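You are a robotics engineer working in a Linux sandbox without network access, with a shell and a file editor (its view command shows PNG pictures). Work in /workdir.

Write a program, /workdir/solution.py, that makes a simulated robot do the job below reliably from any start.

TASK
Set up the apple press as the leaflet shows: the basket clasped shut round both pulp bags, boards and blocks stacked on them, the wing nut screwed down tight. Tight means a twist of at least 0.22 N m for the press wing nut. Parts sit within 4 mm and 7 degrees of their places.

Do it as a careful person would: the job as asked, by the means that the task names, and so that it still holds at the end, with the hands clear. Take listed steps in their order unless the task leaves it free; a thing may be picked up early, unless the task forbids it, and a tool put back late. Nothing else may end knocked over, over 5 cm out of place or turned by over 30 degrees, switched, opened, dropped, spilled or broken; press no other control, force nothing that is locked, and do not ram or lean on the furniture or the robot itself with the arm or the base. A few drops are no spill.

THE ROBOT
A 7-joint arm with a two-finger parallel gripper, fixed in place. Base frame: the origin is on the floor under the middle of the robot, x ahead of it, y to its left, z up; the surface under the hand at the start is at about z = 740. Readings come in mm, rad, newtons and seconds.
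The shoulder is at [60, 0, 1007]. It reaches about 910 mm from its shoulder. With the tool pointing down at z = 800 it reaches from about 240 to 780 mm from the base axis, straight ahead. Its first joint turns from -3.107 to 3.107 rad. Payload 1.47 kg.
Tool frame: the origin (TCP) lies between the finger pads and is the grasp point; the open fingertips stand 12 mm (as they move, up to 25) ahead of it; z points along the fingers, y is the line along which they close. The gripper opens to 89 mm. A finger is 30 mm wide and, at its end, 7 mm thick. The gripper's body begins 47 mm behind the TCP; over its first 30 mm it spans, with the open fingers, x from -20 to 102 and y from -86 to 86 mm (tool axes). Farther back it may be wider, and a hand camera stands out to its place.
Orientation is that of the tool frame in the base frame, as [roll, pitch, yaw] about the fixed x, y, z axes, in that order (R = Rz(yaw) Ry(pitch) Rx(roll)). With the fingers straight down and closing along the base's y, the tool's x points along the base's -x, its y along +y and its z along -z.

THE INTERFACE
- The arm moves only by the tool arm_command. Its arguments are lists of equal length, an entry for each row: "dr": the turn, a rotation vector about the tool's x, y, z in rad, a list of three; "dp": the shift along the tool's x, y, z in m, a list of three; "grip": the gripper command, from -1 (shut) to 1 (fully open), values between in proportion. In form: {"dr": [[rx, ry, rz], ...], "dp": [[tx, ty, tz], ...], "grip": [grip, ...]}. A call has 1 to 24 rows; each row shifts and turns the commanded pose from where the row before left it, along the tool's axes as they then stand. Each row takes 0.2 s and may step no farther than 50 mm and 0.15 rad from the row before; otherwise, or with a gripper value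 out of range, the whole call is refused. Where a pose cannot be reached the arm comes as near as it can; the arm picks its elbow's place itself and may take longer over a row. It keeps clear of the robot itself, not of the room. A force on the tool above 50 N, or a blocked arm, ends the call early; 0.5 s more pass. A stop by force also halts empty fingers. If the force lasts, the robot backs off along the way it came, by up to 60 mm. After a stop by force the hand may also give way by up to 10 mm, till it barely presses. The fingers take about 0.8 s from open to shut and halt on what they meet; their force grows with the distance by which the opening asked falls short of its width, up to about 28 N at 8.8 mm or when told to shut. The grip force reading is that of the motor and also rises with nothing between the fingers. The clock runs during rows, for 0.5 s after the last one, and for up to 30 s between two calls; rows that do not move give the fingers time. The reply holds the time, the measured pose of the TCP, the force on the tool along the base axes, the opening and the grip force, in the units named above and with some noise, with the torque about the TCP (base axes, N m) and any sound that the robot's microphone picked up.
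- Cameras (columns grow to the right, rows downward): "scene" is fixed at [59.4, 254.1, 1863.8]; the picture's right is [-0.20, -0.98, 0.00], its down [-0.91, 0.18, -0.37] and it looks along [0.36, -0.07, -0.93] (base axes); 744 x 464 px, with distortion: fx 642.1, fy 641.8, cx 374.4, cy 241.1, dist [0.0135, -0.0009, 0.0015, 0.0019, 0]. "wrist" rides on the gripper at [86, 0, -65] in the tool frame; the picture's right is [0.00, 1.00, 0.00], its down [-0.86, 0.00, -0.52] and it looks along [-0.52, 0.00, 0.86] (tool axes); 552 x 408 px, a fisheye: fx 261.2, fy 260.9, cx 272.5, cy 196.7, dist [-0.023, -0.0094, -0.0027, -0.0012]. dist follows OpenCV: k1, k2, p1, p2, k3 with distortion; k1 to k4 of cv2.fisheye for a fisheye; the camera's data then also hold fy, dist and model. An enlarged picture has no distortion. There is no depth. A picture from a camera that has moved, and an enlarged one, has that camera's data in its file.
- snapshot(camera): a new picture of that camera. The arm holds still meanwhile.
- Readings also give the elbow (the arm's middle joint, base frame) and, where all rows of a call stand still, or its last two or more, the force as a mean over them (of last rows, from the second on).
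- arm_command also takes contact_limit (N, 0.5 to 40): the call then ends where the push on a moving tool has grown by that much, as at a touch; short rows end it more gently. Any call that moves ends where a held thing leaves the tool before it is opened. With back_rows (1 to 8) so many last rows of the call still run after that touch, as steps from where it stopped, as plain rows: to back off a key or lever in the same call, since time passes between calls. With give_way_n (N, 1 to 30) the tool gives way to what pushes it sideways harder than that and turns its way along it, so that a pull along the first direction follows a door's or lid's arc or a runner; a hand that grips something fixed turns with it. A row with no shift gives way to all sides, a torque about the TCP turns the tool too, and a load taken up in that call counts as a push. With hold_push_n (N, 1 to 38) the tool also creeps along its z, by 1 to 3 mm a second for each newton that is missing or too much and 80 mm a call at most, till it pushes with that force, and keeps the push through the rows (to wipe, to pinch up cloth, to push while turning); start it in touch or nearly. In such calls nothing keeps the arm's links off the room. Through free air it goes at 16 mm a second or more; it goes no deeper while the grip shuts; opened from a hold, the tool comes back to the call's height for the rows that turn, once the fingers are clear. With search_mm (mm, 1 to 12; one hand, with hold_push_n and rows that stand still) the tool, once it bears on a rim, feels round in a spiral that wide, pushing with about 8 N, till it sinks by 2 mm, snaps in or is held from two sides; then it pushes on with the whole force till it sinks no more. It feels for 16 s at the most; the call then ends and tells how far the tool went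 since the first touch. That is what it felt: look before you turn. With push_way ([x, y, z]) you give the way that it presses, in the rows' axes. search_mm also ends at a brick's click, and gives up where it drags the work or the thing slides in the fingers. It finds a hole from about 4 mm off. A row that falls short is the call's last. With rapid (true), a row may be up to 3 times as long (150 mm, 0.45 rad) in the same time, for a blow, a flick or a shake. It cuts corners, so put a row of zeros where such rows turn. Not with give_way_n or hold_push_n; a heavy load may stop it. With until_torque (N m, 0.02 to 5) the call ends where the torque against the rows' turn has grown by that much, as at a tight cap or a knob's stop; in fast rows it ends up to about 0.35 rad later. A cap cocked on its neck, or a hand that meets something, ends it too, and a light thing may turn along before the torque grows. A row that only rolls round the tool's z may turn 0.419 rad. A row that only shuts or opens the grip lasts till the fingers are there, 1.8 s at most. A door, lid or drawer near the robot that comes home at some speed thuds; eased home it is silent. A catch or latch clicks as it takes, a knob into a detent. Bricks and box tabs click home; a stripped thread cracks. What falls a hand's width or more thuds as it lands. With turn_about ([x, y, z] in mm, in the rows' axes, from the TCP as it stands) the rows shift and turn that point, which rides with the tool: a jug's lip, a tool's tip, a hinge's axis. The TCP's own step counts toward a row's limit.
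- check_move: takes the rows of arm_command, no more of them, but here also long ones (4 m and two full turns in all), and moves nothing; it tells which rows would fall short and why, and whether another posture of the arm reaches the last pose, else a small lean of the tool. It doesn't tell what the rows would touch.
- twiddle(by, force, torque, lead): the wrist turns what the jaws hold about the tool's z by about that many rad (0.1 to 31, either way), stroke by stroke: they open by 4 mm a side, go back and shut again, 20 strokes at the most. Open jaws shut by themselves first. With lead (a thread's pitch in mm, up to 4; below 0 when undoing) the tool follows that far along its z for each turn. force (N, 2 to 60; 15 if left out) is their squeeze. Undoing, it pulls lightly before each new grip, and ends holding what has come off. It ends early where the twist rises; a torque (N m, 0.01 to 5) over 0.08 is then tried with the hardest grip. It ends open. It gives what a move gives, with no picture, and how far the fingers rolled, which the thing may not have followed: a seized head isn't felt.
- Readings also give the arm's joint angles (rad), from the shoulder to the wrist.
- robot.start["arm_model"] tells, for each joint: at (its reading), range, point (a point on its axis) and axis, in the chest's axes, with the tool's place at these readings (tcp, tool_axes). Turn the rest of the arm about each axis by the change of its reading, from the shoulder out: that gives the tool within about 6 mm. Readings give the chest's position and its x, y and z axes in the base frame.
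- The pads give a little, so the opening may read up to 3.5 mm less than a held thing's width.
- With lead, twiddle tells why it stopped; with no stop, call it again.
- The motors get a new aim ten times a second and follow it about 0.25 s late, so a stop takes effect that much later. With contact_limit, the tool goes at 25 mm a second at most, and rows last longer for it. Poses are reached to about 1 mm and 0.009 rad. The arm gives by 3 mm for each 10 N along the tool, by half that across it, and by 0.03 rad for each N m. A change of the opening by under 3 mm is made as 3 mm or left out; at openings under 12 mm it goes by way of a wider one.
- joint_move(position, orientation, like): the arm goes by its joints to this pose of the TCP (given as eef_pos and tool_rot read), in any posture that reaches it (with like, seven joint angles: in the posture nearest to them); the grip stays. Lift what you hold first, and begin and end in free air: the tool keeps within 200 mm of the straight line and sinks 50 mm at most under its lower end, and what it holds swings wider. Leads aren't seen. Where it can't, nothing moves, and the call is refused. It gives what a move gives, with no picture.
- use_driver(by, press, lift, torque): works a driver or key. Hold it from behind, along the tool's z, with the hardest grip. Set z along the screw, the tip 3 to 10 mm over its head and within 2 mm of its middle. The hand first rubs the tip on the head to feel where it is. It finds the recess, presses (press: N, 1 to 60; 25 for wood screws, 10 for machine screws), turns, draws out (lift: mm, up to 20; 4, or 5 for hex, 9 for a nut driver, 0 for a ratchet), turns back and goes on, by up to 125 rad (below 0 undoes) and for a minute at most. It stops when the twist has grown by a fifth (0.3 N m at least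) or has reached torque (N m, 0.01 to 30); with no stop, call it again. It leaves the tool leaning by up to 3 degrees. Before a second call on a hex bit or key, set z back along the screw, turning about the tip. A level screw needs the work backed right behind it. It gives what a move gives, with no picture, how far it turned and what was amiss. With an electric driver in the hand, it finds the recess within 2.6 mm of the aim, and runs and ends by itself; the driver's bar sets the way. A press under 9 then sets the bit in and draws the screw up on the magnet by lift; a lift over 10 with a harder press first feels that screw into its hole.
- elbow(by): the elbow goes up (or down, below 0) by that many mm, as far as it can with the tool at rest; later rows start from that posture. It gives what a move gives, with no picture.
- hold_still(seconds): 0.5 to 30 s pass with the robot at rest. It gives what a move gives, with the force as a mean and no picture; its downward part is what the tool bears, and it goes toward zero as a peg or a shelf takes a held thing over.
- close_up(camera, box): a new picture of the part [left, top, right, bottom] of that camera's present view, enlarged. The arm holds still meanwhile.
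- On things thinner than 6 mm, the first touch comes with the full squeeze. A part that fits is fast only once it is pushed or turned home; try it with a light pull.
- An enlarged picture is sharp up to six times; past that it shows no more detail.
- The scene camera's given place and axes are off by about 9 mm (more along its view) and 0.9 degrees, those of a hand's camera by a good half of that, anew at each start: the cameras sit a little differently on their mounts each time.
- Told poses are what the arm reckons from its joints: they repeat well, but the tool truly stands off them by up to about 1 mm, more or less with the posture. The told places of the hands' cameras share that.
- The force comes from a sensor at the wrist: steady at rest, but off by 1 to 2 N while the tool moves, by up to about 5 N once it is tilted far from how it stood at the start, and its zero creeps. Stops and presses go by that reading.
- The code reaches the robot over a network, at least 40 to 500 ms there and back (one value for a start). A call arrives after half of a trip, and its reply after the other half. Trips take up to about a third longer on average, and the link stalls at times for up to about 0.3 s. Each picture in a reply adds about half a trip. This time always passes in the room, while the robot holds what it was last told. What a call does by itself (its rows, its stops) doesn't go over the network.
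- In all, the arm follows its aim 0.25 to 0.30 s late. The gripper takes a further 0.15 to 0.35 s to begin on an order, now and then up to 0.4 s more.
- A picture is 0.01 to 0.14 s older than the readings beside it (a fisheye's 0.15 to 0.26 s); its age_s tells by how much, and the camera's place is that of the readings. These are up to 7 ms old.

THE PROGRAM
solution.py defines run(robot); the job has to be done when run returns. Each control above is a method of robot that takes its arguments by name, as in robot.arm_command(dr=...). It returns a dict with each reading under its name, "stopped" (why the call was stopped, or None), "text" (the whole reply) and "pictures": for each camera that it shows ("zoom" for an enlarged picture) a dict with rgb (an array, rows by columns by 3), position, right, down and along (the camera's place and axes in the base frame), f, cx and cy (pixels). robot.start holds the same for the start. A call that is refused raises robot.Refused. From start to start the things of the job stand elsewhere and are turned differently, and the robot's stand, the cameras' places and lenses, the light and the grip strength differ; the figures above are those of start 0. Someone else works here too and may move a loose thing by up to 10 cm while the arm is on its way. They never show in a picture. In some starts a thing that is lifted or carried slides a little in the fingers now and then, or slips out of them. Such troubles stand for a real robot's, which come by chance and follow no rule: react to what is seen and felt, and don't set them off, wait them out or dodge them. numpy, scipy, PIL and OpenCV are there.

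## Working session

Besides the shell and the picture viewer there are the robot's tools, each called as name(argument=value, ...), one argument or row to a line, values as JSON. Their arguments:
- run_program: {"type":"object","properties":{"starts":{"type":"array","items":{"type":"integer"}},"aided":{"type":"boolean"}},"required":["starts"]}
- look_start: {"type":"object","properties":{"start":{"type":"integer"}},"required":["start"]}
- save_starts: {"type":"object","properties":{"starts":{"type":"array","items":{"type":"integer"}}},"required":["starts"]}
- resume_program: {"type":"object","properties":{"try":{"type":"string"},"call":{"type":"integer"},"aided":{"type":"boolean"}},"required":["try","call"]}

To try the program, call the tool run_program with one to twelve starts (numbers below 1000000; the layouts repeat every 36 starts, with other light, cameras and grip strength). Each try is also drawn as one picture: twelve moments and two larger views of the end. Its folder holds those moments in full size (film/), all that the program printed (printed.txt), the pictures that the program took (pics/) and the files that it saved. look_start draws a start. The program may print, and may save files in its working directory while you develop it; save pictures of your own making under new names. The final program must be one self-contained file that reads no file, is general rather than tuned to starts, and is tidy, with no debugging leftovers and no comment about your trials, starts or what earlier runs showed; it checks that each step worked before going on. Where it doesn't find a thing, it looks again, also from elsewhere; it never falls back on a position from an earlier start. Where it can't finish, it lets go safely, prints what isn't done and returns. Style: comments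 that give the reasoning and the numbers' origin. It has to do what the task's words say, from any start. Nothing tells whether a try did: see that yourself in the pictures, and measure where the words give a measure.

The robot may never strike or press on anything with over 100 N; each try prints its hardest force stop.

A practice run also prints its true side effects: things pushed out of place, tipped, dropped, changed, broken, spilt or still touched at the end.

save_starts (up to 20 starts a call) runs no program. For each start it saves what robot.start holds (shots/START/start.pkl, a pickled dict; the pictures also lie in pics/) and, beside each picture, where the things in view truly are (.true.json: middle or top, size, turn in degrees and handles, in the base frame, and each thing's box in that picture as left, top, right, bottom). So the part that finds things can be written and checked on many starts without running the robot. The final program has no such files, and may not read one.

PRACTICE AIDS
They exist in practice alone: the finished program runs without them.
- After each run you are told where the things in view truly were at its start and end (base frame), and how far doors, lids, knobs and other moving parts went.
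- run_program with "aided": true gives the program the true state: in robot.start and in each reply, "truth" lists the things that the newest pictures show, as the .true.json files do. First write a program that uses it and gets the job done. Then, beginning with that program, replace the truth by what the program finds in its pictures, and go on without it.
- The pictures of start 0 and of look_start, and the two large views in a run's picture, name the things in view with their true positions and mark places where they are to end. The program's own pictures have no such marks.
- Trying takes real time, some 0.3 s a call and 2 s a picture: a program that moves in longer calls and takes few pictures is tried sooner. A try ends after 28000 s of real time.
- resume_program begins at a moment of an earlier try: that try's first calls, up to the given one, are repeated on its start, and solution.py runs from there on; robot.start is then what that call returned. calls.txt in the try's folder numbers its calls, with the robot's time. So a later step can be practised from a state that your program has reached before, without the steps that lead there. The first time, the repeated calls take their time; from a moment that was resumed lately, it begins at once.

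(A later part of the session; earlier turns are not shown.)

```bash
cd /workdir; cat src/g_plan.py src/b_parts.py; cat dev/t70.py
```

```text
from f_find import *  # build: drop


# ---------------------------------------------------------------- grasps and ways

# T is the tool's pose in the part's frame; skew is how the part turns to the jaws as they close.
Grasp = collections.namedtuple("Grasp", "cost T width opening skew", defaults=[np.eye(4)])
Plan = collections.namedtuple("Plan", "cost grasp goal drop")

LET_GO = 6.0  # mm by which the jaws open to let go
LIFT = 30.0  # mm straight up after a grasp: a clasp stands 20 deep in its holder
# Spots by which a fingertip can drag the flat parts. Those of blocks and clasps lie on more than one face.
TOPS = dict(plate=level(arc(32, n=16)[1:], 5), nut=level([(0, 0)], 24), clasp=level([(2.5, 0), (-2.5, 0)], 37),
            board=level([(-36, 19), (0, 19), (0, 42), (36, 19)], 14),
            block=np.array([(x, y, z) for x in (-32, 0, 32) for y, z in ((0, 20), (12, 10), (-12, 10), (0, 0))]))


def grasp(cost, tip, yaw, tilt, width, play):
    """A grasp in the part's frame, from where the middle of the fingertips is once they have closed."""
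    R = pointing(yaw, tilt)
    return Grasp(cost, pose(tip - fingertip(width) * R[:, 2], R), width, min(width + 2 * play, FULL_GAP))


def corner_grasp(cost, corner, yaw, tilt, width, play):
    """A slanting grasp from where the middle of the pads' leading corner is, which is rounded by 4 mm."""
    return grasp(cost, corner + pointing(yaw, tilt) @ (-11 * np.sign(tilt), 0, 4), yaw, tilt, width, play)


def pad_below(x, z, tilt, top):
    """The x of a 1 mm grid of pad points that lie under top, for a fingertip at x, z tilted toward +x."""
    across, up = np.meshgrid(np.arange(-14.5, 15), np.arange(1.5, 38))
    low = z + across * np.sin(tilt) + up * np.cos(tilt) < top
    return (x + across * np.cos(tilt) - up * np.sin(tilt))[low]


@functools.cache
def grasps(kind):
    """The ways to hold a part. They tilt only within the fingers' plane, and cost more the less pad bears."""
    top, found = HEIGHT[kind], []
    tilts = rad([0, 8, -8, 15, -15, 22, -22, 30, -30, 38, -38, 45, -45, 52, -52, 60, -60])
    for side, tilt in itertools.product((1, -1), tilts):
        yaw, lowest, toward = (1 - side) * np.pi / 2, 15 * abs(np.sin(tilt)), side * np.sign(tilt)
        if kind == "pan" and not tilt:
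            # By its 3 mm rim, clear of the spout, which may be on either side.
            for off in rad(22.5 * np.r_[1:8, 9:16]):
                found.append(grasp(0, apply(flat(0, 0, 0, off), (0, 89.5, top - 10)), yaw + off, 0, 3, 6))
        elif kind == "basket":
            # The inner pad bears with its two ends, which have to lie evenly about a gap between staves.
            touch = side * pad_below(0, top - 20, tilt, top)
            for off in rad([0, 20.4, -20.4, 40.8, -40.8]):
                tip = apply(flat(0, 0, 0, off), (-(touch.min() + touch.max()) / 2, 58, top - 20))
                found.append(grasp(2 * off ** 2, tip, yaw + off, tilt, 10, 8))
        elif kind in ("bag", "board"):
            # The inner finger has to pass beside the spindle, so the grip is off the middle.
            r, depths, enough = (52, (14, 19), 380) if kind == "bag" else (53.2, (6, 8, 10), 210)
            for x, depth in itertools.product((-34, -29, -25, -21, 0, 21, 25, 29, 34), depths):
                touch = pad_below(x, top - depth, side * tilt, top)
                near = np.abs(touch).min()
                width = np.sqrt(r ** 2 - near ** 2) - 8
                weak = (near / 14) ** 2 + 6 * max(0, 1 - (np.abs(touch) < 48).sum() / enough)
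                found.append(grasp(weak, (x, 8 + width / 2, top - depth), yaw, tilt, width, 7))
        elif kind == "block":
            for x, height in itertools.product((-30, -26, 0, 26, 30), (8, 11, 13)):
                found.append(grasp((x / 40) ** 2 + height / 12, (x, 0, max(height, lowest + 2)), yaw, tilt, 24, 7))
        elif kind == "clasp":
            # Best by its edges, so that the camera sees both prongs. A corner grasp also takes it where it lies.
            if abs(tilt) < rad(25):
                found += [grasp((1 - depth / 10) * 3, (0, 0, top - depth), yaw, tilt, 20, 7) for depth in (10, 9, 7)]
                found.append(grasp(2.5, (0, 0, top - 9 + lowest), yaw + np.pi / 2, tilt, 5, 7))
            else:
                found.append(corner_grasp(3, (-2.5 * toward, 0, 38), yaw, tilt, 20, 7))
        elif kind == "plate" and abs(tilt) < rad(35) and side > 0:
            found += [grasp(4 * tilt ** 2, (0, 0, 6.5 + lowest), rad(a), tilt, 27.6, 7) for a in range(0, 360, 30)]
        elif kind == "nut" and abs(tilt) < rad(35):
            found.append(grasp(4 * tilt ** 2, (0, 0, max(7, lowest + 2)), yaw, tilt, 31, 7))
    return found


@functools.cache
def fetching_grasps(kind):
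    """More ways to hold a part, good enough to fetch it from the end of the arm's reach or to roll it upright."""
    found = list(grasps(kind))
    middling = [g for g in found
                if kind in ("bag", "board", "block") and abs(apply(g.T, fingertip(g.width) * UP)[0]) < 1]
    for g, yaw, roll in itertools.product(middling, rad([0, 15, -15, 30, -30]), rad([0, 8, -8])):
        skew = nudged(np.eye(4), apply(g.T, fingertip(g.width) * UP), np.zeros(3), (roll, 0, yaw))
        opening = min(g.opening + 60 * abs(yaw) + 30 * abs(roll), FULL_GAP)
        if (yaw or roll) and clearance(hand(round(opening)), skew @ g.T, [(SHAPE[kind], np.eye(4))], 4) > 3.5:
            found.append(Grasp(g.cost + 6 * yaw ** 2 + 60 * roll ** 2, g.T, g.width, opening, skew))
    if kind == "clasp":
        # From straight above where it lies, with the fingertips just off the table.
        for yaw, tilt in itertools.product((0, np.pi), (np.pi / 2, -np.pi / 2)):
            found.append(grasp(4, (0, 0, 38) + 1.5 * pointing(yaw, tilt)[:, 2], yaw, tilt, 20, 7))
    if kind == "block":
        # By its ends and aslant, so that a quarter turn in the fingers' plane rolls it over.
        slants = rad([35, 45, 55, 125, 135, 145])
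        for yaw, tilt in itertools.product(rad([90, -90]), np.r_[slants, -slants]):
            found.append(grasp(4, SHAPE[kind].middle - 3 * pointing(yaw, tilt)[:, 2], yaw, tilt, 84, 7))
        # By its broad faces, where it lies on its side.
        for g, roll in itertools.product(grasps(kind), (np.pi / 2, -np.pi / 2)):
            found.append(Grasp(g.cost + 4, nudged(g.T, SHAPE[kind].middle, np.zeros(3), (roll, 0, 0)), 20, 34))
    return found


def presses(thing, spots):
    """Ways to set the shut fingertips' lower corner, rounded by 4 mm, on the highest of some spots of a part."""
    spots = apply(thing.T, spots)
    found = [grasp(0, spot + 4 * UP + pointing(yaw, tilt) @ (11 * np.sign(tilt), 0, 4), yaw, tilt, 0, 0)
             for spot in spots[spots[:, 2] > spots[:, 2].max() - 1]
             for yaw in rad(np.arange(0, 360, 30)) for tilt in rad([24, -24, 32, -32, 40, -40, 48])]
    return [g._replace(T=inv(thing.T) @ g.T) for g in found]


def room_to_lift(shape, T, obstacles, limit):
    """The least gap between a part and the obstacles as it rises from T past the pan's bowl, up to limit."""
    return min(clearance(shape, shifted(T, up * UP), obstacles, limit) for up in (0, 15, 30, 45))


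def fits(gap, T, obstacles):
    """Whether the hand at T keeps 2 mm clear, which is about what arm and camera err by together."""
    return clearance(hand(round(gap)), T, obstacles, 2) >= 2


def drop_for(g, goal, fixed, most):
    """How far above its goal a part has to be let go for the opening hand to fit, or None."""
    def clear(drop):
        return all(fits(gap, shifted(goal @ g.T, drop * UP), fixed) for gap in (g.width, g.width + LET_GO))

    if clear(0):
        return 0.0
    if not clear(most):
        return None
    low, high = 0.0, most
    while high - low > 1:
        low, high = (low, (low + high) / 2) if clear((low + high) / 2) else ((low + high) / 2, high)
    return high


class Planner:
    """Finds grasps and ways among obstacles, given as (shape, pose) pairs, that the arm can follow."""

    def __init__(self, reach, table, obstacles):
        self.reach, self.table, self.obstacles = reach, table, obstacles
        # A map of heights in 5 mm cells, with everything grown sideways by two cells.
        top = np.full((520, 520), table, np.float32)
        for shape, T in obstacles:
            points = apply(T, shape.skin)
            np.maximum.at(top, self._cells(points), points[:, 2])
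        self.top = cv2.dilate(top, cv2.getStructuringElement(cv2.MORPH_ELLIPSE, (5, 5)))

    @staticmethod
    def _cells(points):
        cells = (points[..., :2] / 5 + 260).astype(int).clip(0, 519)
        return cells[..., 0], cells[..., 1]

    def headroom(self, T, body):
        """How far the points of body, in the frame T, are above whatever lies under them."""
        points = apply(T, body)
        return (points[:, 2] - self.top[self._cells(points)]).min()

    def _rise(self, T, body, margin, height):
        """How far T has to rise for body to be margin over all obstacles and height over the table."""
        return max(margin - self.headroom(T, body), self.table + height - apply(T, body)[:, 2].min())

    def _room(self, T, body):
        """The true gap between the points of body and the obstacles, up to 8 mm."""
        return min((shape.distance(apply(inv(U) @ T, body), 8) for shape, U in self.obstacles), default=8)

    def _reaches(self, way):
        """Whether the arm can follow the poses. Where a joint has to rush, the wrist may flip into another posture."""
        if any(self.reach.slack(T) <= 8 for T in way):
            return False
        last = self.reach.joints(way[0], 0.02)
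        for before, T in zip(way[:1] + way, way):
            joints = self.reach.joints(T, 0.02)
            # Away from that, no joint turns by more than 0.3 rad in a step of 25 mm.
            if joints is None or np.abs(joints - last).max() > 0.4 * max(1, norm(T - before) / 25):
                return False
            last = joints
        return True

    def perch(self, T, gap, height):
        """A pose near T with the hand clear of all and that high over the table, drawn in till it is in reach."""
        body, bearing = hand(round(gap)).skin, self.reach.bearing(T[:3, 3])
        for inward in range(0, 300, 10):
            U = shifted(T, -inward * np.array([np.cos(bearing), np.sin(bearing), 0]))
            U = shifted(U, max(0, self._rise(U, body, 25, height)) * UP)
            if self.reach.comfortable(U):
                return U
        return None

    def _strain(self, T, gap, leeway):
        """A cost for holding the tool at T, or None if that or the pose leeway from it is out of reach."""
        if T[2, 2] > -0.47 or abs(T[2, 1]) > 0.45 or apply(T, hand(round(gap)).corners)[:, 2].min() < self.table - 1:
            return None
        joints = self.reach.joints(T)
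        if joints is None or self.reach.joints(shifted(T, leeway)) is None:
            return None
        # A hand that leans back from its camera sees the work from above, which is better. It also
        # costs to stretch the arm, to straighten the wrist and to turn it near its end.
        tilt = heading(T)[1]
        return (tilt ** 2 * (1 if tilt > 0 else 3) + max(0, 40 - self.reach.slack(T)) / 15
                + max(0, 0.3 - abs(joints[5])) * 6 + max(0, abs(joints[6]) - 2.4) * 2)

    def plan(self, thing, choice, goals, leeway, fixed, most_drop):
        """The best Plan to take a thing by a grasp of the choice and lower it to one of the goals, or None.

        It must also be able to hover leeway off the goal, among the fixed obstacles there.
        """
        best, options = None, []
        for g in choice:
            take = thing.T @ g.skew @ g.T
            strain = self._strain(take, g.width, LIFT * UP)
            if strain is not None:
                options.append((g.cost + strain, g, take))
        for cost, g, take in sorted(options, key=lambda option: option[0]):
            if best and cost >= best.cost:
                break
            room = min(clearance(hand(round(gap)), shifted(take, up * UP), self.obstacles, 12)
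                       for gap, up in ((g.width, 0), (g.opening, 0), (g.opening, 20), (g.opening, 45)))
            for goal in goals if room > 2.5 else ():
                strain = self._strain(goal @ g.T, g.width, leeway)
                if strain is None or best and cost + 12 / room + strain >= best.cost + 1:
                    continue
                drop = drop_for(g, goal, fixed, most_drop)
                hovers = (shifted(goal @ g.T, share * leeway) for share in (0.5, 1))
                if drop is not None and all(fits(g.width, T, fixed) for T in hovers):
                    total = cost + 12 / room - 1 + strain + 0.08 * drop
                    if best is None or total < best.cost:
                        best = Plan(total, g, goal, drop)
        return best

    def route(self, start, end, body, margin, height):
        """Poses about 20 mm apart from start to end, as low and short as can be, or None.

        The points of body keep margin over all obstacles and height over the table, except on leaving
        and arriving. Low ways keep a fall short if a part slips out.
        """
        for first in itertools.islice(self._exits(start, body, margin, height), 3):
            for last in itertools.islice(self._exits(end, body, margin, height), 3):
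                way = self._arch(first, last, body, margin, height)
                if way:
                    return [first, *way, last, end]
        return None

    def _exits(self, T, body, margin, height):
        """High enough poses that a free, straight line joins to T: right above it or, where a stand
        overhangs or the arm is at full stretch, more and more aslant."""
        room = self._room(T, body) - 0.5
        for aside in [(0, 0), *(spot for r in (40, 80, 130, 190, 260) for spot in arc(r, n=12)[1:])]:
            U = shifted(T, (*aside, 0))
            U = shifted(U, max(0, self._rise(U, body, margin, height)) * UP)
            line = [between(T, U, share) for share in np.linspace(1, 0, int(norm(U - T) / 8) + 1, endpoint=False)]
            if self._reaches(line[::4]) and all(self._room(V, body) >= min(room, 7 if any(aside) else 1) for V in line):
                yield U

    def _arch(self, start, end, body, margin, height):
        """The best of some ways with one bend between two poses that are high enough, or None."""
        joints = [self.reach.joints(T, 0.02) for T in (start, end)]
        # The wrist cannot turn round and round, so its angles at both ends tell which way to turn.
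        change = joints[1] - joints[0]
        spin = change[0] - change[6] + wrap(heading(end)[0] - heading(start)[0] - change[0] + change[6])
        unspun = flat(0, 0, 0, -spin) @ end
        first, last = start[:2, 3], end[:2, 3]
        bends = [(first + last) / 2]
        if norm(last - first) > 100:
            bends += [*arc(90, n=6, at=first)[1:], *arc(130, n=10, at=last)[1:], *arc(220, n=10, at=last)[1:]]
        ways = []
        for bend in bends:
            legs = norm(bend - first), norm(last - bend)
            count = int(max(sum(legs) / 20, abs(spin) / 0.12, norm(turn_of(inv(start) @ unspun)) / 0.12)) + 1
            way = []
            for share in np.linspace(0, 1, count + 1):
                T = flat(0, 0, 0, share * spin) @ between(start, unspun, share)
                T[:2, 3] = [np.interp(share * sum(legs), np.cumsum([0, *legs]), xs) for xs in zip(first, bend, last)]
                way.append(shifted(T, self._rise(T, body, margin, height) * UP))
            # Rising a step early and sinking a step late clears what lies between two poses.
            heights = np.array([T[2, 3] for T in way])
            heights = np.pad(heights, 1, "edge")[np.arange(count + 1)[:, None] + (0, 1, 2)].max(1)
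            heights[[0, -1]] = np.maximum(heights[[0, -1]], (start[2, 3], end[2, 3]))
            for T, z in zip(way, heights):
                T[2, 3] = z
            length = sum(legs) + np.abs(np.diff([start[2, 3], *heights, end[2, 3]])).sum() / 2
            ways.append((length * (heights.mean() - min(start[2, 3], end[2, 3]) + 120), way))
        return next((way for _, way in sorted(ways, key=lambda entry: entry[0]) if self._reaches(way)), None)
from a_geometry import *  # build: drop


# ---------------------------------------------------------------- the press and the hand (mm, measured)
# Each part's frame lies in its underside. Basket halves, bags and boards have it on the axis of their
# arc, which bulges toward +y. The pan has it on the table under the spindle, x along the black keys.

FLOOR, SPINDLE_TOP, EYE_X = 42.0, 215.0, 72.0
HEIGHT = dict(pan=57.0, basket=94.0, clasp=50.0, bag=88.0, board=14.0, block=20.0, plate=16.0, nut=24.0)


def sector(inner, outer, first, last, low, high):
    return prism(np.r_[arc(outer, first, last, 2), arc(inner, first, last, 1)], low, high)


def half_moon(r, chord):
    first = np.degrees(np.arcsin(chord / r))
    return arc(r, first, 180 - first, 24)


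def ball(r, at):
    rings = [level(arc(r * np.cos(a), n=16)[1:], r * np.sin(a)) for a in rad(np.linspace(-80, 80, 9))]
    return np.concatenate(rings)[:, [2, 0, 1]] + at


def make_pan():
    spindle = np.r_[disc(6.1, FLOOR, 212.7, 24), level(arc(4.5, n=24)[1:], SPINDLE_TOP)]
    keys = [(key, DARK) for key in mirrored(box(50, 74.1, -1.8, 1.8, FLOOR, 42.6), 0)]
    bowl = np.r_[level(arc(88.6, n=96)[1:], 37.8), level(arc(91.1, n=96)[1:], 56.4)]
    ribs = [level(np.r_[arc(71.5, a - 18, a + 18, 8), arc(67, a + 18, a - 18, 8), arc(71.5, a - 18, n=0)], 46.6)
            for a in range(30, 360, 60)]
    return Shape([(spindle, PLAIN), *keys], [level(arc(88, n=96), 56.4), *ribs], [(bowl, RED)])


def make_basket():
    staves = [sector(55, 62, middle - 8.85, middle + 8.85, 0, 94) for middle in 90 + 20.4 * np.arange(-3.5, 4)]
    ends = mirrored(box(49.3, 62.8, 2, 6.6, 0, 94), 0)
    eyes = mirrored(disc(6.25, 68.5, 82, 20, (EYE_X, 6.4)), 0)
    mouths = mirrored(level(arc(4.4, n=20, at=(EYE_X, 6.4)), 82), 0)
    shape = Shape([(wood, WARM) for wood in staves + ends] + [(eye, RED) for eye in eyes], mouths, step=2.0)
    # The staves' outer edges run too close to the hoops to be told from them.
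    x, y = shape.points[:, :2].T
    shape.drawn &= (np.hypot(x, y) < 61.2) | (y < 5) | (np.abs(x) > 64)
    return shape


def make_clasp():
    """Two prongs under a head that is 5 mm thick, though its rounded edges show as if it were 3."""
    prongs = mirrored(np.r_[disc(2.2, 1.6, 25, 12, (0, 7)), disc(1, -0.4, 0, 12, (0, 7))], 1)
    return Shape([(steel, PLAIN) for steel in [box(-1.5, 1.5, -10, 10, 25, 49.5), *prongs]], step=1.0)


def make_bag():
    """A half cylinder rounded by 6 mm at its corners and 4 mm at its ends, so that only its outline shows."""
    rings = []
    for bend in rad([0, 30, 60, 90]):
        inset, short = 4 * (1 - np.cos(bend)), 4 * (1 - np.sin(bend))
        outline = np.r_[arc(51.8 - inset, 20, 160, 18), arc(6 - inset, 185, 270, 3, (-43, 15.5)),
                        arc(6 - inset, -90, -5, 3, (43, 15.5))]
        rings.append(prism(outline, 2 + short, 88.5 - short))
    return Shape([(np.concatenate(rings), WARM)])


def make_nut():
    arms = mirrored(disc(4.5, 15, 44, 16)[:, [2, 0, 1]] + (0, 0, 14), 0)
    knobs = mirrored(ball(7.6, (48.2, 0, 14.5)), 0)
    return Shape([(iron, RED) for iron in [disc(15.8, 0, 24, 40), *arms, *knobs]],
                 [level(arc(6.2, n=32), 24)], step=1.5)


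def upright(yz, x0, x1):
    return prism(np.array(yz, float), x0, x1)[:, [2, 0, 1]]


def make_stand(pad=0.0):
    """A leaflet's stand: a board that leans back by 30 degrees over a foot plate, on two gussets."""
    board = upright([(-pad / 2, 2), (151 - pad, 264 + pad / 2), (154 + pad, 262.5 + pad / 2), (3.5 + pad, 2)],
                    -210 - pad, 210 + pad)
    gussets = mirrored(upright([(3.5, 2), (183, 2), (123 + pad, 210)], 126 - pad / 2, 128 + pad / 2), 0)
    return Shape([(card, PLAIN) for card in [board, box(-210, 210, 0, 193, 0, 2), *gussets]], step=6)


SHAPE = dict(
    pan=make_pan(), basket=make_basket(), clasp=make_clasp(), bag=make_bag(), nut=make_nut(), stand=make_stand(),
    # Boards and blocks have rounded edges, so that their outlines lie 1 mm under their tops.
    board=Shape([(prism(half_moon(53.2, 7.7), 0, 13), BROWN)]),
    block=Shape([(box(-42, 42, -12, 12, 0, 19), WARM)]),
    plate=Shape([(disc(37, 0, 5, 64), DARK), (disc(13.8, 5, 16, 32), DARK)], [level(arc(6.6, n=24), 16)], step=1.5),
    holder=Shape([(box(-50, 50, -22, 22, 0, 24), WARM)]),
)
# What things block. For the pan it is the bowl, the spout, which may be on either side, and the spindle;
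# flat parts fit under it, between its legs. The stands are measured from afar, and their tops only to 10 mm.
BULK = SHAPE | dict(
    pan=Shape([(disc(91, 36, 57), RED), (box(-8, 8, -122, 122, 24, 50), RED), (disc(6.1, 57, SPINDLE_TOP, 12), PLAIN)]),
    stand=make_stand(pad=12))


def fingertip(gap):
    """How far the fingertips stand ahead of the TCP: they swing on 55 mm links as the jaws close."""
    return np.sqrt(55.0 ** 2 - (gap / 2 - 9) ** 2) - 29.9


def blade(half, r, end, near, far):
    """A layer of a finger with rounded corners, in a frame at the fingertip on the pad's face."""
    outline = np.r_[arc(r, 0, 90, 3, (half - r, end - r)), arc(r, 90, 180, 3, (r - half, end - r)),
                    [[-half, -38.2], [half, -38.2]]]
    return prism(outline, near, far)[:, [0, 2, 1]]


FINGER = [blade(15, 4.3, -1.15, 0, 2), blade(15.1, 3.6, 0.2, 2, 6.9), box(-6.9, 6.9, 6.9, 13.9, -45, -11)]


def jaws(gap):
    """Corners of the fingers' layers, and of rough blocks for their links and the palm, in the tool frame."""
    tip = np.array([0, gap / 2, fingertip(gap)])
    links = np.r_[box(-13, 13, 4, 15, -48, -30) + tip, box(-13, 13, 8, 26, -50, -45),
                  box(-7, 7, 30, 48.5, -76, -68) + tip]
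    return ([side for layer in FINGER for side in mirrored(layer + tip, 1)],
            [*mirrored(links, 1), box(-22, 25, -50, 50, -125, -47)])


@functools.cache
def hand(gap):
    """The whole hand with camera and wrist, at an opening in whole mm."""
    fingers, palm = jaws(gap)
    behind = [box(20, 105, -16, 16, -95, -47), box(-56, -30, -25, 25, -118, -78), disc(50, -290, -125, 12)]
    return Shape([(layer, DARK) for layer in fingers], fillers=palm + behind, step=3.0)
"""can the moved pan be slid back?"""
from dry import *
quiet()
for seed in (3,4):
    out=[]
    for lay in range(34):
        job=Dry(lay,'p',seed); EV.clear(); d=norm((job.berth-job.pan.T[:3,3])[:2])
        try: job.make_room()
        except Exception as e: EV.append(repr(e))
        e=norm((job.berth-job.pan.T[:3,3])[:2]); out.append(f'{lay}:{d:.0f}>{e:.0f}'+('!'+str(EV) if e>8 else ''))
    print(*out,flush=True)
```

```bash
cd /workdir; sed -n 270,390p src/i_job.py; cat dev/dry.py
```

```text
TIGHT = 0.35  # N m, to be read twice in a row: 0.22 is asked for, and a reading may be 0.1 off while the pads slip


class Job(Porter):
    """Builds up the press."""

    def __init__(self, robot):
        super().__init__(robot)
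        self.steps, self.faults = [(kind, list(seats)) for kind, seats in STEPS], []

    def look_at(self, thing, seat, spindle):
        """An enlarged picture of a part and of its seat with 20 mm round it, and maybe of the spindle's top."""
        corners = thing.shape.corners
        around = corners + 20 * np.sign(corners - thing.shape.middle) * (1, 1, 0)
        top = disc(10, SPINDLE_TOP, SPINDLE_TOP, 4 * spindle)
        return self.eyes.zoom(np.r_[apply(thing.T, corners), apply(self.pan.T, np.r_[apply(seat, around), top])])

    def measure(self, seat):
        """Finds the held part and the press in one picture, so that the camera's errors cancel."""
        self.check_hold()
        hold, thing = self.hold, self.hold.thing
        on_spindle = thing.kind in ("plate", "nut")
        view = self.look_at(thing, seat, on_spindle)
        T = hold.see([view], self.solids(thing))
        if norm(apply(T, thing.shape.corners) - apply(hold.T, thing.shape.corners), axis=1).max() > 4:
            # An edge of the press may pass for the part's own, but does not rise with the hand.
            self.arm.move(15 * UP, step=8, rest=2)
            self.check_hold()
            before, view = view, self.look_at(thing, seat, on_spindle)
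            T = hold.see([before, view], self.solids(thing))
        hold.T, thing.T = T, view.tool @ T
        self.find_press([view], thing, ["pan"] if on_spindle else ["pan", "basket", "board", "block"])
        TRUE(self, thing, view)  # build: drop

    def line_up(self, seat):
        """Hovers the part right over its seat, given in the pan's frame."""
        thing = self.hold.thing
        for _ in range(4):
            self.measure(seat)
            hover = shifted(self.pan.T @ seat, HOVER[thing.kind] * UP)
            off = norm((apply(hover, thing.shape.corners) - apply(thing.T, thing.shape.corners))[:, :2], axis=1).max()
            self.follow([hover @ inv(self.hold.T)], step=10, rest=2, contact_limit=5)
            if off < 2.5:
                break

    def lower(self, goal, drop):
        """Lowers the part till it touches or is drop over its goal; returns whether it got there."""
        kind, put = self.hold.thing.kind, shifted(goal @ inv(self.hold.T), drop * UP)
        # Clasp, bag and plate may rub on their way in. For the rest, more force would only swing them in the fingers.
        limit = dict(clasp=6, bag=6, plate=8).get(kind, 3)
        if self.arm.aim[2, 3] < put[2, 3] + 45 or not self.arm.go(shifted(put, 40 * UP), step=4, contact_limit=limit):
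            self.check_hold()
            self.arm.go(put if drop else shifted(put, -6 * UP), step=1.5, contact_limit=limit)
        self.check_hold()
        short = self.arm.T[2, 3] - put[2, 3]
        LOG("  lowered", (self.arm.T - put)[:3, 3], "drop", round(drop, 1), bool(self.arm.stopped))  # build: drop
        # Rims, keys and eyes stand 6 mm or more over a seat.
        return short < 3.5

    def insert(self, seat, drop):
        """Lowers the held part into its seat, aiming a little differently each time that it lands on a rim."""
        for x, y in RETRIES:
            aim = seat @ flat(x, y, 0)
            self.line_up(aim)
            hover = self.arm.aim
            if self.lower(self.pan.T @ aim, drop):
                return
            on_rim = self.arm.T[2, 3] < hover[2, 3] - 3
            self.follow([hover], step=8)
            if not on_rim:
                break
        # It must sit in the fingers otherwise than thought, and has to be taken anew.
        raise Lost(self.hold.thing)

    def inspect(self, thing, seat):
        """Measures a part that has been let go; returns by what shift and how many degrees it is off its seat.

        Seen from straight over the spindle, its place does not depend on any height; a second view tells those.
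        """
        thing.T = self.pan.T @ seat
        near = norm(self.arm.T[:2, 3] - self.pan.T[:2, 3]) < 250
        views = [self.look_at(thing, seat, False)] if near else []
        R = pointing(heading(self.arm.aim)[0] if near else self.reach.bearing(self.pan.middle), 0.26)
        overhead = pose(apply(self.pan.T, 370 * UP) - R @ self.eyes.mount[:3, 3], R)
        above = self.planner().perch(overhead, self.arm.gap, 235)
        if above is not None:
            with contextlib.suppress(Blocked):
                self.travel(above, 0)
                views.append(self.look_at(thing, seat, True))
        self.find_press(views, thing, ["pan"])
        goal = self.pan.T @ seat
        middle, screens = apply(goal, thing.shape.middle), self.solids(thing)
        terms = [term(view, thing.shape, lambda x: nudged(goal, middle, x[:3], x[3:]), screens) for view in views]
        # Little but its top shows of a bag, so its place is best told by taking it as upright.
        lean = 0.008 if thing.kind == "bag" else 0.025
        fit = Fit(terms, [1.7, 1.7, 1.5, lean, lean, dict(nut=0.3, clasp=0.1).get(thing.kind, 0.03)], 7)
        if fit.support < 0.4:
            # With so much freedom a model matches a little better by chance, which must not count.
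            wide = Fit(terms, [6, 6, 4, 0.05, 0.05, 0.3], 22)
            LOG("  wide", round(fit.support, 2), round(wide.support, 2), wide.x)  # build: drop
            fit = wide if wide.support > fit.support + 0.1 else fit
        thing.T = nudged(goal, middle, fit.x[:3], fit.x[3:])
        LOG("  seated", fit.x * (1, 1, 1, 57, 57, 57), f"{fit.support:.2f} n{fit.count:.0f}"); TRUE(self, thing, views[-1])  # build: drop
        if fit.support < 0.2:
            raise Lost(thing)
        return fit.x[:3], np.degrees(norm(fit.x[3:5] if thing.kind in ("plate", "nut") else fit.x[3:]))

    def reach_for(self, part, choice, goal):
        """Brings the hand over a part of the press, ready to move it to a goal; returns the grasp, or None."""
        plan = self.planner(part).plan(part, choice, [goal], LIFT * UP, self.solids(part), 0)
        with contextlib.suppress(Blocked):
            if plan:
                LOG("  nudge", part.kind, (goal - part.T)[:3, 3], np.degrees(heading(part.T @ plan.grasp.T)), plan.grasp.width)  # build: drop
                self.arm.jaws(plan.grasp.opening)
                self.travel(shifted(part.T @ plan.grasp.T, LIFT * UP), 0)
                return plan.grasp
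        return None

    def centre(self, thing, seat):
        """Inspects a part and, since no finger fits beside a bag or board, slides those by a fingertip on top."""
        shift, turn = self.inspect(thing, seat)
"""dry.py MODE SEED LAYOUT.. : runs the job's planning with a teleporting arm and perfect sight.
MODE: n none, p pan moved, f pan moved outward, t things moved, s slips"""
from dv import *
import i_job,types,os
from i_job import *
quiet()
EV=[]
class FakeArm:
    def __init__(s,reach): s.reach=reach; s.gap=FULL_GAP; s.grip=1; s.stopped=None; s.joints=np.zeros(7); s.width=0; s.force=s.torque=np.zeros(3)
    def go(s,*goals,**k):
        s.stopped=None
        for T in goals:
            if s.reach.slack(T)<1 or s.reach.slack(T)>8 and s.reach.joints(T,0) is None:
                s.stopped='out of reach'; EV.append('OOR'); return s.stopped
            s.T=s.aim=T
    def move(s,by,**k): return s.go(shifted(s.aim,by))
    def jaws(s,gap): s.gap=gap or s.width; s.grip=2*gap/FULL_GAP-1; return s.gap
class FakeEyes:
    facing=Eyes.facing
    def look(s): return None
    def zoom(s,p): return None
class Dry(Job):
    def __init__(s,lay,mode,seed):
        d=pickle.load(open(f'/workdir/tmp/lay/{lay}.pkl','rb')); s.rng=r=np.random.default_rng(seed*100+lay); s.mode=mode
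        s.reach=d['reach']; s.arm=FakeArm(s.reach); s.eyes=FakeEyes(); s.eyes.mount=d['mount']; s.table=d['table']; s.ground,s.field=d['ground'],d['field']
        s.stands=[Thing('stand',T) for T in d['stands']]; s.loose=[Thing(k,T) for k,T in d['loose']]; s.press=[Thing('pan',d['pan'])]
        for t in s.loose:
            if t.kind=='clasp': t.holder=next(h for h in s.loose if h.kind=='holder')
        s.rests={k:[np.eye(4)] for k in COUNTS}; s.hold=s.source=None; s.mishaps=0; s.steps,s.faults=[(k,list(x)) for k,x in STEPS],[]; s.world=list(s.loose)
        s.arm.go(s.outlook(1.5,350,.55)); o=(s.pan.T[:3,3]-s.reach.shoulder)*(1,1,0); s.berth=s.pan.T[:3,3]-max(0,1-FARTHEST/norm(o))*o
        if 'p' in mode or 'f' in mode: s.push(s.pan,'f' in mode); EV.append(f'pan{s.pan.T[:2,3].round()} r{norm((s.pan.T[:3,3]-s.reach.shoulder)[:2]):.0f}')
        if 't' in mode:
            for t in s.loose:
                if t.kind!='clasp' and r.random()<.4: s.push(t)
        s.home=s.pan.T
    def push(s,t,outward=False):
        r=s.rng
        for _ in range(300):
            a=s.reach.bearing(t.middle)+r.uniform(-1.2,1.2) if outward else r.uniform(0,7); by=r.uniform(55,100)*np.array([np.cos(a),np.sin(a),0])
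            T=nudged(t.T,t.middle,by,(0,0,r.uniform(-.2,.2)*(t.kind!='pan')))
            if s.inland((t.middle+by)[None,:2])[0]<60 or norm((t.middle+by-s.reach.shoulder)[:2])>800: continue
            if clearance(t.bulk[0],T,[(o.shape if o.kind=='stand' else o.bulk[0],o.T) for o in s.others(t) if o.holder is not t],10)>8:
                for o in s.loose:
                    if o.holder is t: o.T=T@inv(t.T)@o.T
                t.T=T; return
    def unwind(s): pass
    def pan_gone(s,v): return False
    def sight(s,*a): pass
    def shows_press(s,T): return False
    def measure(s,seat): pass
    def tighten(s): pass
    def look_at(s,*a): pass
    def find_press(s,*a): pass
    def measure_pan(s):
        for _ in s.circle(apply(s.pan.T,70*UP),(-2.3,-.8,.8,2.3)): pass
        return True
    def grip(s,thing,g,take):
        s.arm.go(shifted(take,LIFT*UP),take); s.arm.width=g.width; s.arm.jaws(0); s.hold,thing.holder=Hold(thing,g),None; s.hold.T=inv(take)@thing.T
        s.follow([shifted(s.arm.aim,LIFT*UP)])
    def carry(s,goals):
        t=s.hold.thing
        if 's' in s.mode and s.rng.random()<.15:
            goals=list(goals); way=s.way_to(*(g@inv(s.hold.T) for g in goals)); k=s.rng.integers(len(way))
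            m=apply(way[k]@s.hold.T,t.shape.middle); rest=np.eye(4)
            if t.kind=='clasp': rest=rolled('clasp',np.eye(4),(0,np.pi/2,0))
            if t.kind=='block' and s.rng.random()<.5: rest=rolled('block',np.eye(4),(np.pi/2,0,0))
            T=flat(*(m[:2]+s.rng.normal(size=2)*10),s.table,yaw_of(way[k]@s.hold.T)+s.rng.normal()*.5)@shifted(rest,-apply(rest,t.shape.middle)*(1,1,0))
            if norm(m[:2]-s.pan.T[:2,3])>120 and clearance(t.shape,T,[o.bulk for o in s.others(t)],3)>1:
                s.arm.go(*way[:k+1]); t.T=T; s.hold=None; EV.append('slip-'+t.kind); raise Lost(t)
        super().carry(goals)
    def lower(s,goal,drop):
        s.arm.go(shifted(goal@inv(s.hold.T),drop*UP)); s.check_hold(); return not s.arm.stopped
    def set_down(s,T):
        s.follow(s.way_to(shifted(T,LIFT*UP))); s.arm.go(T); s.check_hold(); s.let_go()
    def inspect(s,thing,seat):
        thing.T=s.pan.T@seat; near=norm(s.arm.T[:2,3]-s.pan.T[:2,3])<250
        R=pointing(heading(s.arm.aim)[0] if near else s.reach.bearing(s.pan.middle),0.26)
        above=s.planner().perch(pose(apply(s.pan.T,370*UP)-R@s.eyes.mount[:3,3],R),s.arm.gap,235)
        try:
            if above is None: EV.append('noperch-'+thing.kind)
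            else: s.travel(above,0)
        except Blocked: EV.append('noview-'+thing.kind)
        return np.zeros(3),0
    def search(s,place,pan_moved=False):
        if pan_moved: EV.append(f"pulled r{norm((s.pan.T[:3,3]-s.reach.shoulder)[:2]):.0f}")
        s.arm.jaws(FULL_GAP)
        for _ in s.circle(np.r_[place[:2],s.table+30],(-1.2,0,1.2)): pass
        s.loose=[t for t in s.world if t not in s.press]
        for t in s.loose:
            if t.kind=='block' and lean_of(t.T)>3: t.T=rolled('block',t.T,(np.pi,0,0))
    def fetch(s,t):
        ok=super().fetch(t); EV.append(('fetch-' if ok else 'nofetch-')+t.kind); return ok
    def approach(s,t,g): s.last=t; super().approach(t,g)
    def drag(s,by): s.last.T=shifted(s.last.T,by); EV.append('drag-'+s.last.kind)
    def seat(s,t,plan):
        if plan.cost>4.5: EV.append(f'{t.kind}:{plan.cost:.1f}/{np.degrees(heading(plan.goal@plan.grasp.T)[1]):.0f}')
        super().seat(t,plan)
def log(*a):
    if a[0]=='LOST' and 'Blocked' in a[2]: EV.append(a[2][9:40])
    if a[0]=='  no route': EV.append('nr')
    if os.environ.get('V'): print(*a,flush=True)
if __name__=='__main__':
    quiet(log); i_job.HOOK=lambda *a:None
    for lay in map(int,sys.argv[3:]):
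        EV.clear(); t=time.time(); job=Dry(lay,sys.argv[1],int(sys.argv[2])); end='ok'
        try: job.work()
        except Unfinished as e: end=f'FAIL {e}'
        print(sys.argv[1],sys.argv[2],lay,end,f'{time.time()-t:.0f}s',*EV,flush=True)
```

```bash
cd /workdir; cat src/h_scout.py; cat /tmp/bash_jobs.1000/05554b3b145b/stdout | tail -5; ls /tmp/bash_jobs.1000/05554b3b145b
```

```text
from g_plan import *  # build: drop


# ---------------------------------------------------------------- knowing where things are

ALOFT = 280.0  # a height over the table that clears the spindle (215 mm) and the stands (264 mm)
FARTHEST = 620.0  # for the pan from the first joint's axis: at 637 mm the arm is too short to lift a bag over it


def rolled(kind, T, turn):
    """The pose of a part that has rolled over from T, by a turn in its own frame, and rests as low as before."""
    shape = SHAPE[kind]
    U = T @ nudged(np.eye(4), shape.middle, np.zeros(3), turn)
    return shifted(U, (apply(T, shape.corners)[:, 2].min() - apply(U, shape.corners)[:, 2].min()) * UP)


class Unfinished(Exception):
    """The job cannot go on."""


class Blocked(Unfinished):
    """The arm has no way to where it should go; with another grasp it may have."""


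class Lost(Exception):
    """A thing is not where it was thought to be."""

    def __init__(self, thing):
        super().__init__(f"the {thing.kind} was not where it was thought to be")
        self.thing = thing


class Scout:
    """Keeps track of the stands, the loose parts, and the press with the parts that already sit in it."""

    def __init__(self, robot):
        self.arm = Arm(robot)
        self.eyes, self.reach = Eyes(robot, self.arm), self.arm.reach
        self.table, self.home, self.berth, self.ground, self.field = TABLE, None, None, None, None
        self.stands, self.loose, self.press = [], [], []
        # How each kind of part may rest on the table; a clasp cannot stand without its holder.
        self.rests = {kind: [np.eye(4)] for kind in COUNTS}
        self.rests["clasp"] = [rolled("clasp", np.eye(4), (0, np.pi / 2, 0))]

    @property
    def pan(self):
        return self.press[0]

    def others(self, but=None):
        return [other for other in self.stands + self.loose + self.press if other is not but]

    def planner(self, but=None):
        return Planner(self.reach, self.table, [other.bulk for other in self.others(but)])

    def solids(self, but=None):
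        """All things as (shape, pose) pairs, with the pan as the hollow thing that it is."""
        return [(other.shape, other.T) if other is self.pan else other.bulk for other in self.others(but)]

    def travel(self, T, height=ALOFT):
        """Brings the empty hand to T, at least that high over the table on the way."""
        way = self.planner().route(self.arm.aim, T, hand(round(self.arm.gap)).skin, 25, height)
        if way is None or self.arm.go(*way, step=45, turn=0.14, rest=2):
            raise Blocked("the hand found no free way")

    def outlook(self, bearing, r, tilt):
        """A pose 360 mm over the table, well above the stands, with the camera on the far side."""
        return pose((*self.reach.shoulder[:2] + r * np.array([np.cos(bearing), np.sin(bearing)]), TABLE + 360),
                    pointing(bearing, tilt))

    def unwind(self):
        """Puts the arm back into the posture that all plans assume. In rows it lets its shoulder wind round."""
        if abs(self.arm.joints[2]) > 1:
            # The hand may sink by 50 mm and swing its camera down, which still clears spindle and stands.
            T = shifted(self.outlook(np.clip(self.reach.bearing(self.arm.T[:3, 3]), 0, 0.8), 470, 0.3), 60 * UP)
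            with contextlib.suppress(Blocked):
                self.travel(T, 380)
            if self.arm.T[2, 3] > self.table + 370:
                self.arm.swing(T)
            LOG("unwound", self.arm.joints)  # build: drop

    def sweep(self, bearings):
        """Fisheye views by turns of the near and the far part of the table."""
        views = []
        self.arm.jaws(FULL_GAP)
        for bearing, (r, tilt) in zip(rad(bearings), itertools.cycle([(350, 0.55), (510, 0.8)])):
            self.travel(self.outlook(bearing, r, tilt))
            views.append(self.eyes.look())
        return views

    def circle(self, place, sides):
        """Brings the camera to face a place from each of the sides that is in reach, pausing at each."""
        planner = self.planner()
        for side in sides:
            yaw = self.reach.bearing(place) + side
            poses = [self.eyes.facing(place, yaw, tilt, 360) for tilt in (0, 0.15, 0.3, 0.45)]
            T = planner.perch(next((T for T in poses if self.reach.slack(T) > 20), poses[-1]), self.arm.gap, ALOFT)
            if T is not None:
                self.travel(T)
                yield

    def lookout(self, thing, yaw, tilt):
        """A pose 300 mm from a loose part, with that heading unless a stand or the press would hide it from there."""
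        planner, options = self.planner(), []
        for turned, tilted in itertools.product((yaw, self.reach.bearing(thing.middle)), (tilt, 0.3, 0.55, 0.8)):
            T = planner.perch(self.eyes.facing(thing.middle, turned, tilted, 300), self.arm.gap, 235)
            if T is not None:
                hidden = sum(other.hides((T @ self.eyes.mount)[:3, 3], thing) for other in self.stands + self.press)
                options.append((round(hidden, 1), T))
        if not options:
            raise Unfinished(f"no view of the {thing.kind} is in reach")
        return min(options, key=lambda option: option[0])[1]

    def chart(self, views):
        """A Chart of the views; the first one also finds the table's outline."""
        if self.ground is None:
            spots = np.array([view.T[:2, 3] for view in views])
            chart = Chart(views, self.table, spots.min(0) - 430, spots.max(0) + 430)
            self.ground = chart.low, chart.high, chart.table_top()
        low, high, top = self.ground
        chart = Chart(views, self.table, low, high)
        chart.region = top.copy()
        return chart

    def move_press(self, T):
        change = T @ inv(self.pan.T)
        for part in self.press:
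            part.T = change @ part.T

    def feel_spindle(self):
        """Corrects the pan's height by a light touch on the spindle's top; returns whether it was there."""
        above = apply(self.pan.T, (SPINDLE_TOP + fingertip(0) + 15) * UP)
        self.arm.jaws(0)
        self.travel(pose(above, pointing(self.reach.bearing(above))), SPINDLE_TOP + 10)
        touched = self.arm.move(-25 * UP, step=1.5, contact_limit=3)
        if touched:
            self.move_press(shifted(self.pan.T, (self.arm.T[2, 3] - above[2] + 15) * UP))
        self.arm.move(60 * UP)
        self.arm.jaws(FULL_GAP)
        return touched

    def measure_pan(self):
        """Views the pan from four sides, which at first also calibrates the camera; returns whether it matched."""
        shape = self.pan.shape
        views = [self.eyes.zoom(apply(self.pan.T, shape.corners))
                 for _ in self.circle(apply(self.pan.T, 70 * UP), (-2.3, -0.8, 0.8, 2.3))]
        if self.home is None:
            T, fit = self.eyes.calibrate_on_pan(views, self.pan.T, fine=False)
            self.move_press(T)
            if len(views) < 3 or fit.support < 0.35 or not self.feel_spindle():
                return False
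            T = self.eyes.calibrate_on_pan(views, self.pan.T, fine=False)[0]
            T, fit = self.eyes.calibrate_on_pan(views, turn_of_keys(views, T), fine=True)
        else:
            inside = [part.bulk for part in self.press[1:]]
            T = settle(views, shape, self.pan.T, inside, twist=0.1)[0]
            T, fit = settle(views, shape, T if inside else turn_of_keys(views, T), inside, slide=1, twist=1)
        self.move_press(T)
        # If it has been moved between two of the views, only some of them match.
        inside = [part.bulk for part in self.press[1:]]
        return all(settle([view], shape, T, inside, 1, 0.1)[1].support > 0.3 for view in views)

    def learn_pan(self, views):
        """Finds and measures the pan, and sweeps the table anew where that fails; returns the last wide views."""
        for _ in range(3):
            chart = self.chart(views)
            places = [pan.T for pan in pick_out(chart, [("pan", 1, [np.eye(4)])], self.stands)]
            # A filled pan shows too little of its red to be picked out, but still more than anything else.
            for T in places or chart.candidates("pan", np.eye(4), 1, least=0.12):
                self.press = self.press or [Thing("pan", T)]
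                self.move_press(shifted(self.pan.T, (T - self.pan.T)[:3, 3] * (1, 1, 0)))
                if self.measure_pan():
                    self.home, self.table = self.pan.T, self.pan.T[2, 3]
                    return [self.eyes.frame(view) for view in views]
            views = self.sweep(np.linspace(86, -34, 8))
        raise Unfinished("the pan was not found")

    def gather(self, views, kinds=tuple(COUNTS), least=0.8):
        """Adds the missing parts of some kinds that the views show."""
        chart = self.chart(views)
        chart.leave_out(self.press, self.stands)
        known = collections.Counter(thing.kind for thing in self.others())
        known["clasp"] += 2 * (not known["holder"])
        wanted = [(kind, COUNTS[kind] - known[kind], self.rests[kind]) for kind in kinds if COUNTS[kind] > known[kind]]
        found = pick_out(chart, wanted, self.others(), least)
        self.loose += found
        for holder in (thing for thing in found if thing.kind == "holder"):
            self.loose += [Thing("clasp", holder.T @ flat(x, 0, 4), holder) for x in (-25, 25)]

    def survey(self):
        self.eyes.calibrate_on_fingers()
        # The arm starts with its elbow aside and its camera toward itself; all plans assume the elbow up.
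        outlooks = [self.outlook(bearing, r, 0.3) for r in (470, 540, 400) for bearing in (0, 0.4, -0.4)]
        if not any(self.arm.swing(T) for T in outlooks):
            raise Unfinished("the arm could not raise its elbow")
        views = self.sweep(np.linspace(-42, 94, 9))
        self.eyes.bare = table_colour(views)
        views = self.learn_pan([self.eyes.frame(view) for view in views])
        self.stands = find_stands(self.chart(views), views[1::2])
        self.gather(views)
        self.field = np.array([thing.middle[:2] for thing in self.loose + self.press], np.float32)
        # The pan is to stay where it stands now, or as near to that as the arm's reach allows.
        outward = (self.pan.T[:3, 3] - self.reach.shoulder) * (1, 1, 0)
        self.berth = self.pan.T[:3, 3] - max(0, 1 - FARTHEST / norm(outward)) * outward

    def forget(self, thing):
        self.loose = [other for other in self.loose if thing not in (other, other.holder)]

    def search(self, place, pan_moved=False):
        """Looks round a place from three sides, and brings what is known of the things there up to date."""
        place = np.r_[place[:2], self.table + 30]
        self.arm.jaws(FULL_GAP)
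        views = [self.eyes.look() for _ in self.circle(place, (-1.2, 0, 1.2))]
        if pan_moved or self.pan_gone(views):
            views = self.learn_pan(views)
        for thing in [thing for thing in self.loose if not thing.holder and norm(thing.middle - place) < 170]:
            if rate(thing, views, self.others(thing), slide=2, twist=2) < 0.8:
                self.forget(thing)
        self.gather(views)

    def sight(self, thing, view, slide):
        """Measures a loose part, or the holder that it stands in."""
        seen = thing.holder or thing
        before, screens = seen.T, [other.bulk for other in self.others(seen)]
        starts = [before] + [rolled("block", before, (np.pi / 2, 0, 0))] * (len(self.rests[seen.kind]) > 1)
        seen.T, fit = max((settle([view], seen.shape, T, screens, slide, slide, widely=True) for T in starts),
                          key=lambda entry: entry[1].support)
        LOG("sight", seen.kind, seen.middle, seen.middle - apply(before, seen.shape.middle), f"{contrast(seen, [view], self.others(seen)):.2f} {fit.support:.2f}"); TRUE(self, seen, view)  # build: drop
        for rider in self.loose:
            if rider.holder is seen:
                rider.T = seen.T @ inv(before) @ rider.T
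        # Colours shift in the hand's own shade, most of all that of steel, so well matching edges are proof enough.
        unseen = (fit.support < (0.25 if seen.kind == "clasp" else 0.45)
                  and contrast(seen, [view], self.others(seen)) + 0.7 * fit.support < 0.85)
        if unseen or lean_of(inv(before) @ seen.T) > 1:
            raise Lost(seen)

    def inland(self, spots):
        """How far spots on the table are from its edge."""
        low, _, top = self.ground
        depth = cv2.distanceTransform(np.pad(top, 1).astype(np.uint8), cv2.DIST_L2, 5) * CELL
        return depth[tuple(((spots - low) / CELL + 1).astype(int).clip(0, np.array(depth.shape) - 1).T)]

    def free_spots(self, thing):
        """Places on the table in easy reach, the roomy ones near a thing first."""
        spots = np.mgrid[-200:700:25, -650:651:25].reshape(2, -1).T.astype(float)
        spots = spots[(self.inland(spots) > 70) & (np.abs(norm(spots - self.reach.shoulder[:2], axis=1) - 480) < 140)]
        taken = np.concatenate([apply(other.T, other.bulk[0].skin)[:, :2] for other in self.others(thing)])
        room = KDTree(taken).query(spots)[0] - norm((thing.shape.corners - thing.shape.middle)[:, :2], axis=1).max()
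        # A wall can look like more table, so it is safest to stay where the parts lay at first.
        field = cv2.convexHull(self.field)
        beyond = np.array([max(0, -cv2.pointPolygonTest(field, spot, True)) for spot in spots.tolist()])
        order = np.argsort(norm(spots - thing.middle[:2], axis=1) - 6 * np.minimum(room, 60) + 10 * beyond)
        return spots[order[room[order] > 15]]

    def fit_press(self, views, screens, kinds):
        """Fits the pan and the parts in it as one body; returns the pan's pose and the Fit.

        Its height and turn were measured from four sides and only a little is left to them, while the
        arm's own error shifts it by a millimetre or so from one posture to the next.
        """
        start = shifted(self.home, (self.pan.T - self.home)[:3, 3] * (1, 1, 0))

        def moved(x):
            return shifted(start, x[:3]) @ flat(0, 0, 0, x[3])

        terms = [term(view, part.shape, lambda x, U=inv(self.pan.T) @ part.T: moved(x) @ U,
                      screens + [(other.shape, other.T) for other in self.press if other is not part])
                 for view in views for part in self.press if part.kind in kinds]
        fit = Fit(terms, [1.5, 1.5, 0.5, 0.002], 5)
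        LOG("  press", moved(fit.x)[:3, 3], fit.x * (1, 1, 1, 57), f"{fit.support:.2f} n{fit.count:.0f}")  # build: drop
        return moved(fit.x), fit

    def pan_gone(self, views):
        """Whether the views show enough of the pan's place to tell that it is not there."""
        fit = self.fit_press(views, [other.bulk for other in self.loose + self.stands], ["pan"])[1]
        return fit.count > 150 and fit.support < 0.25

    def find_press(self, views, thing, kinds):
        """Moves the press to where pictures show it, which also show a part that is being put in."""
        T, fit = self.fit_press(views, [(thing.shape, thing.T)], kinds)
        if fit.support < 0.2:
            raise Lost(self.pan)
        self.move_press(T)
== fetch clasp [575. -25.] cost 4.0 [0. 0. 0.] [-73.2   0. ]
== clasp cost 6.1 drop 0 [16.8 45. ] [ 91.6 -45. ] [-25.2   0.   45.1]
done
0:80>4 1:62>62![] 2:87>87![] 3:74>4 4:95>4 5:86>4 6:69>69![] 7:85>85![] 8:80>4 9:66>4 10:98>4 11:61>4 12:88>88![] 13:76>4 14:61>4 15:95>4 16:60>4 17:62>62![] 18:75>4 19:71>4 20:86>4 21:80>4 22:76>4 23:60>4 24:81>4 25:72>4 26:79>4 27:65>4 28:92>4 29:88>88![] 30:56>56![] 31:71>4 32:64>4 33:99>99![]
pid
stderr
stdout
waiter
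```

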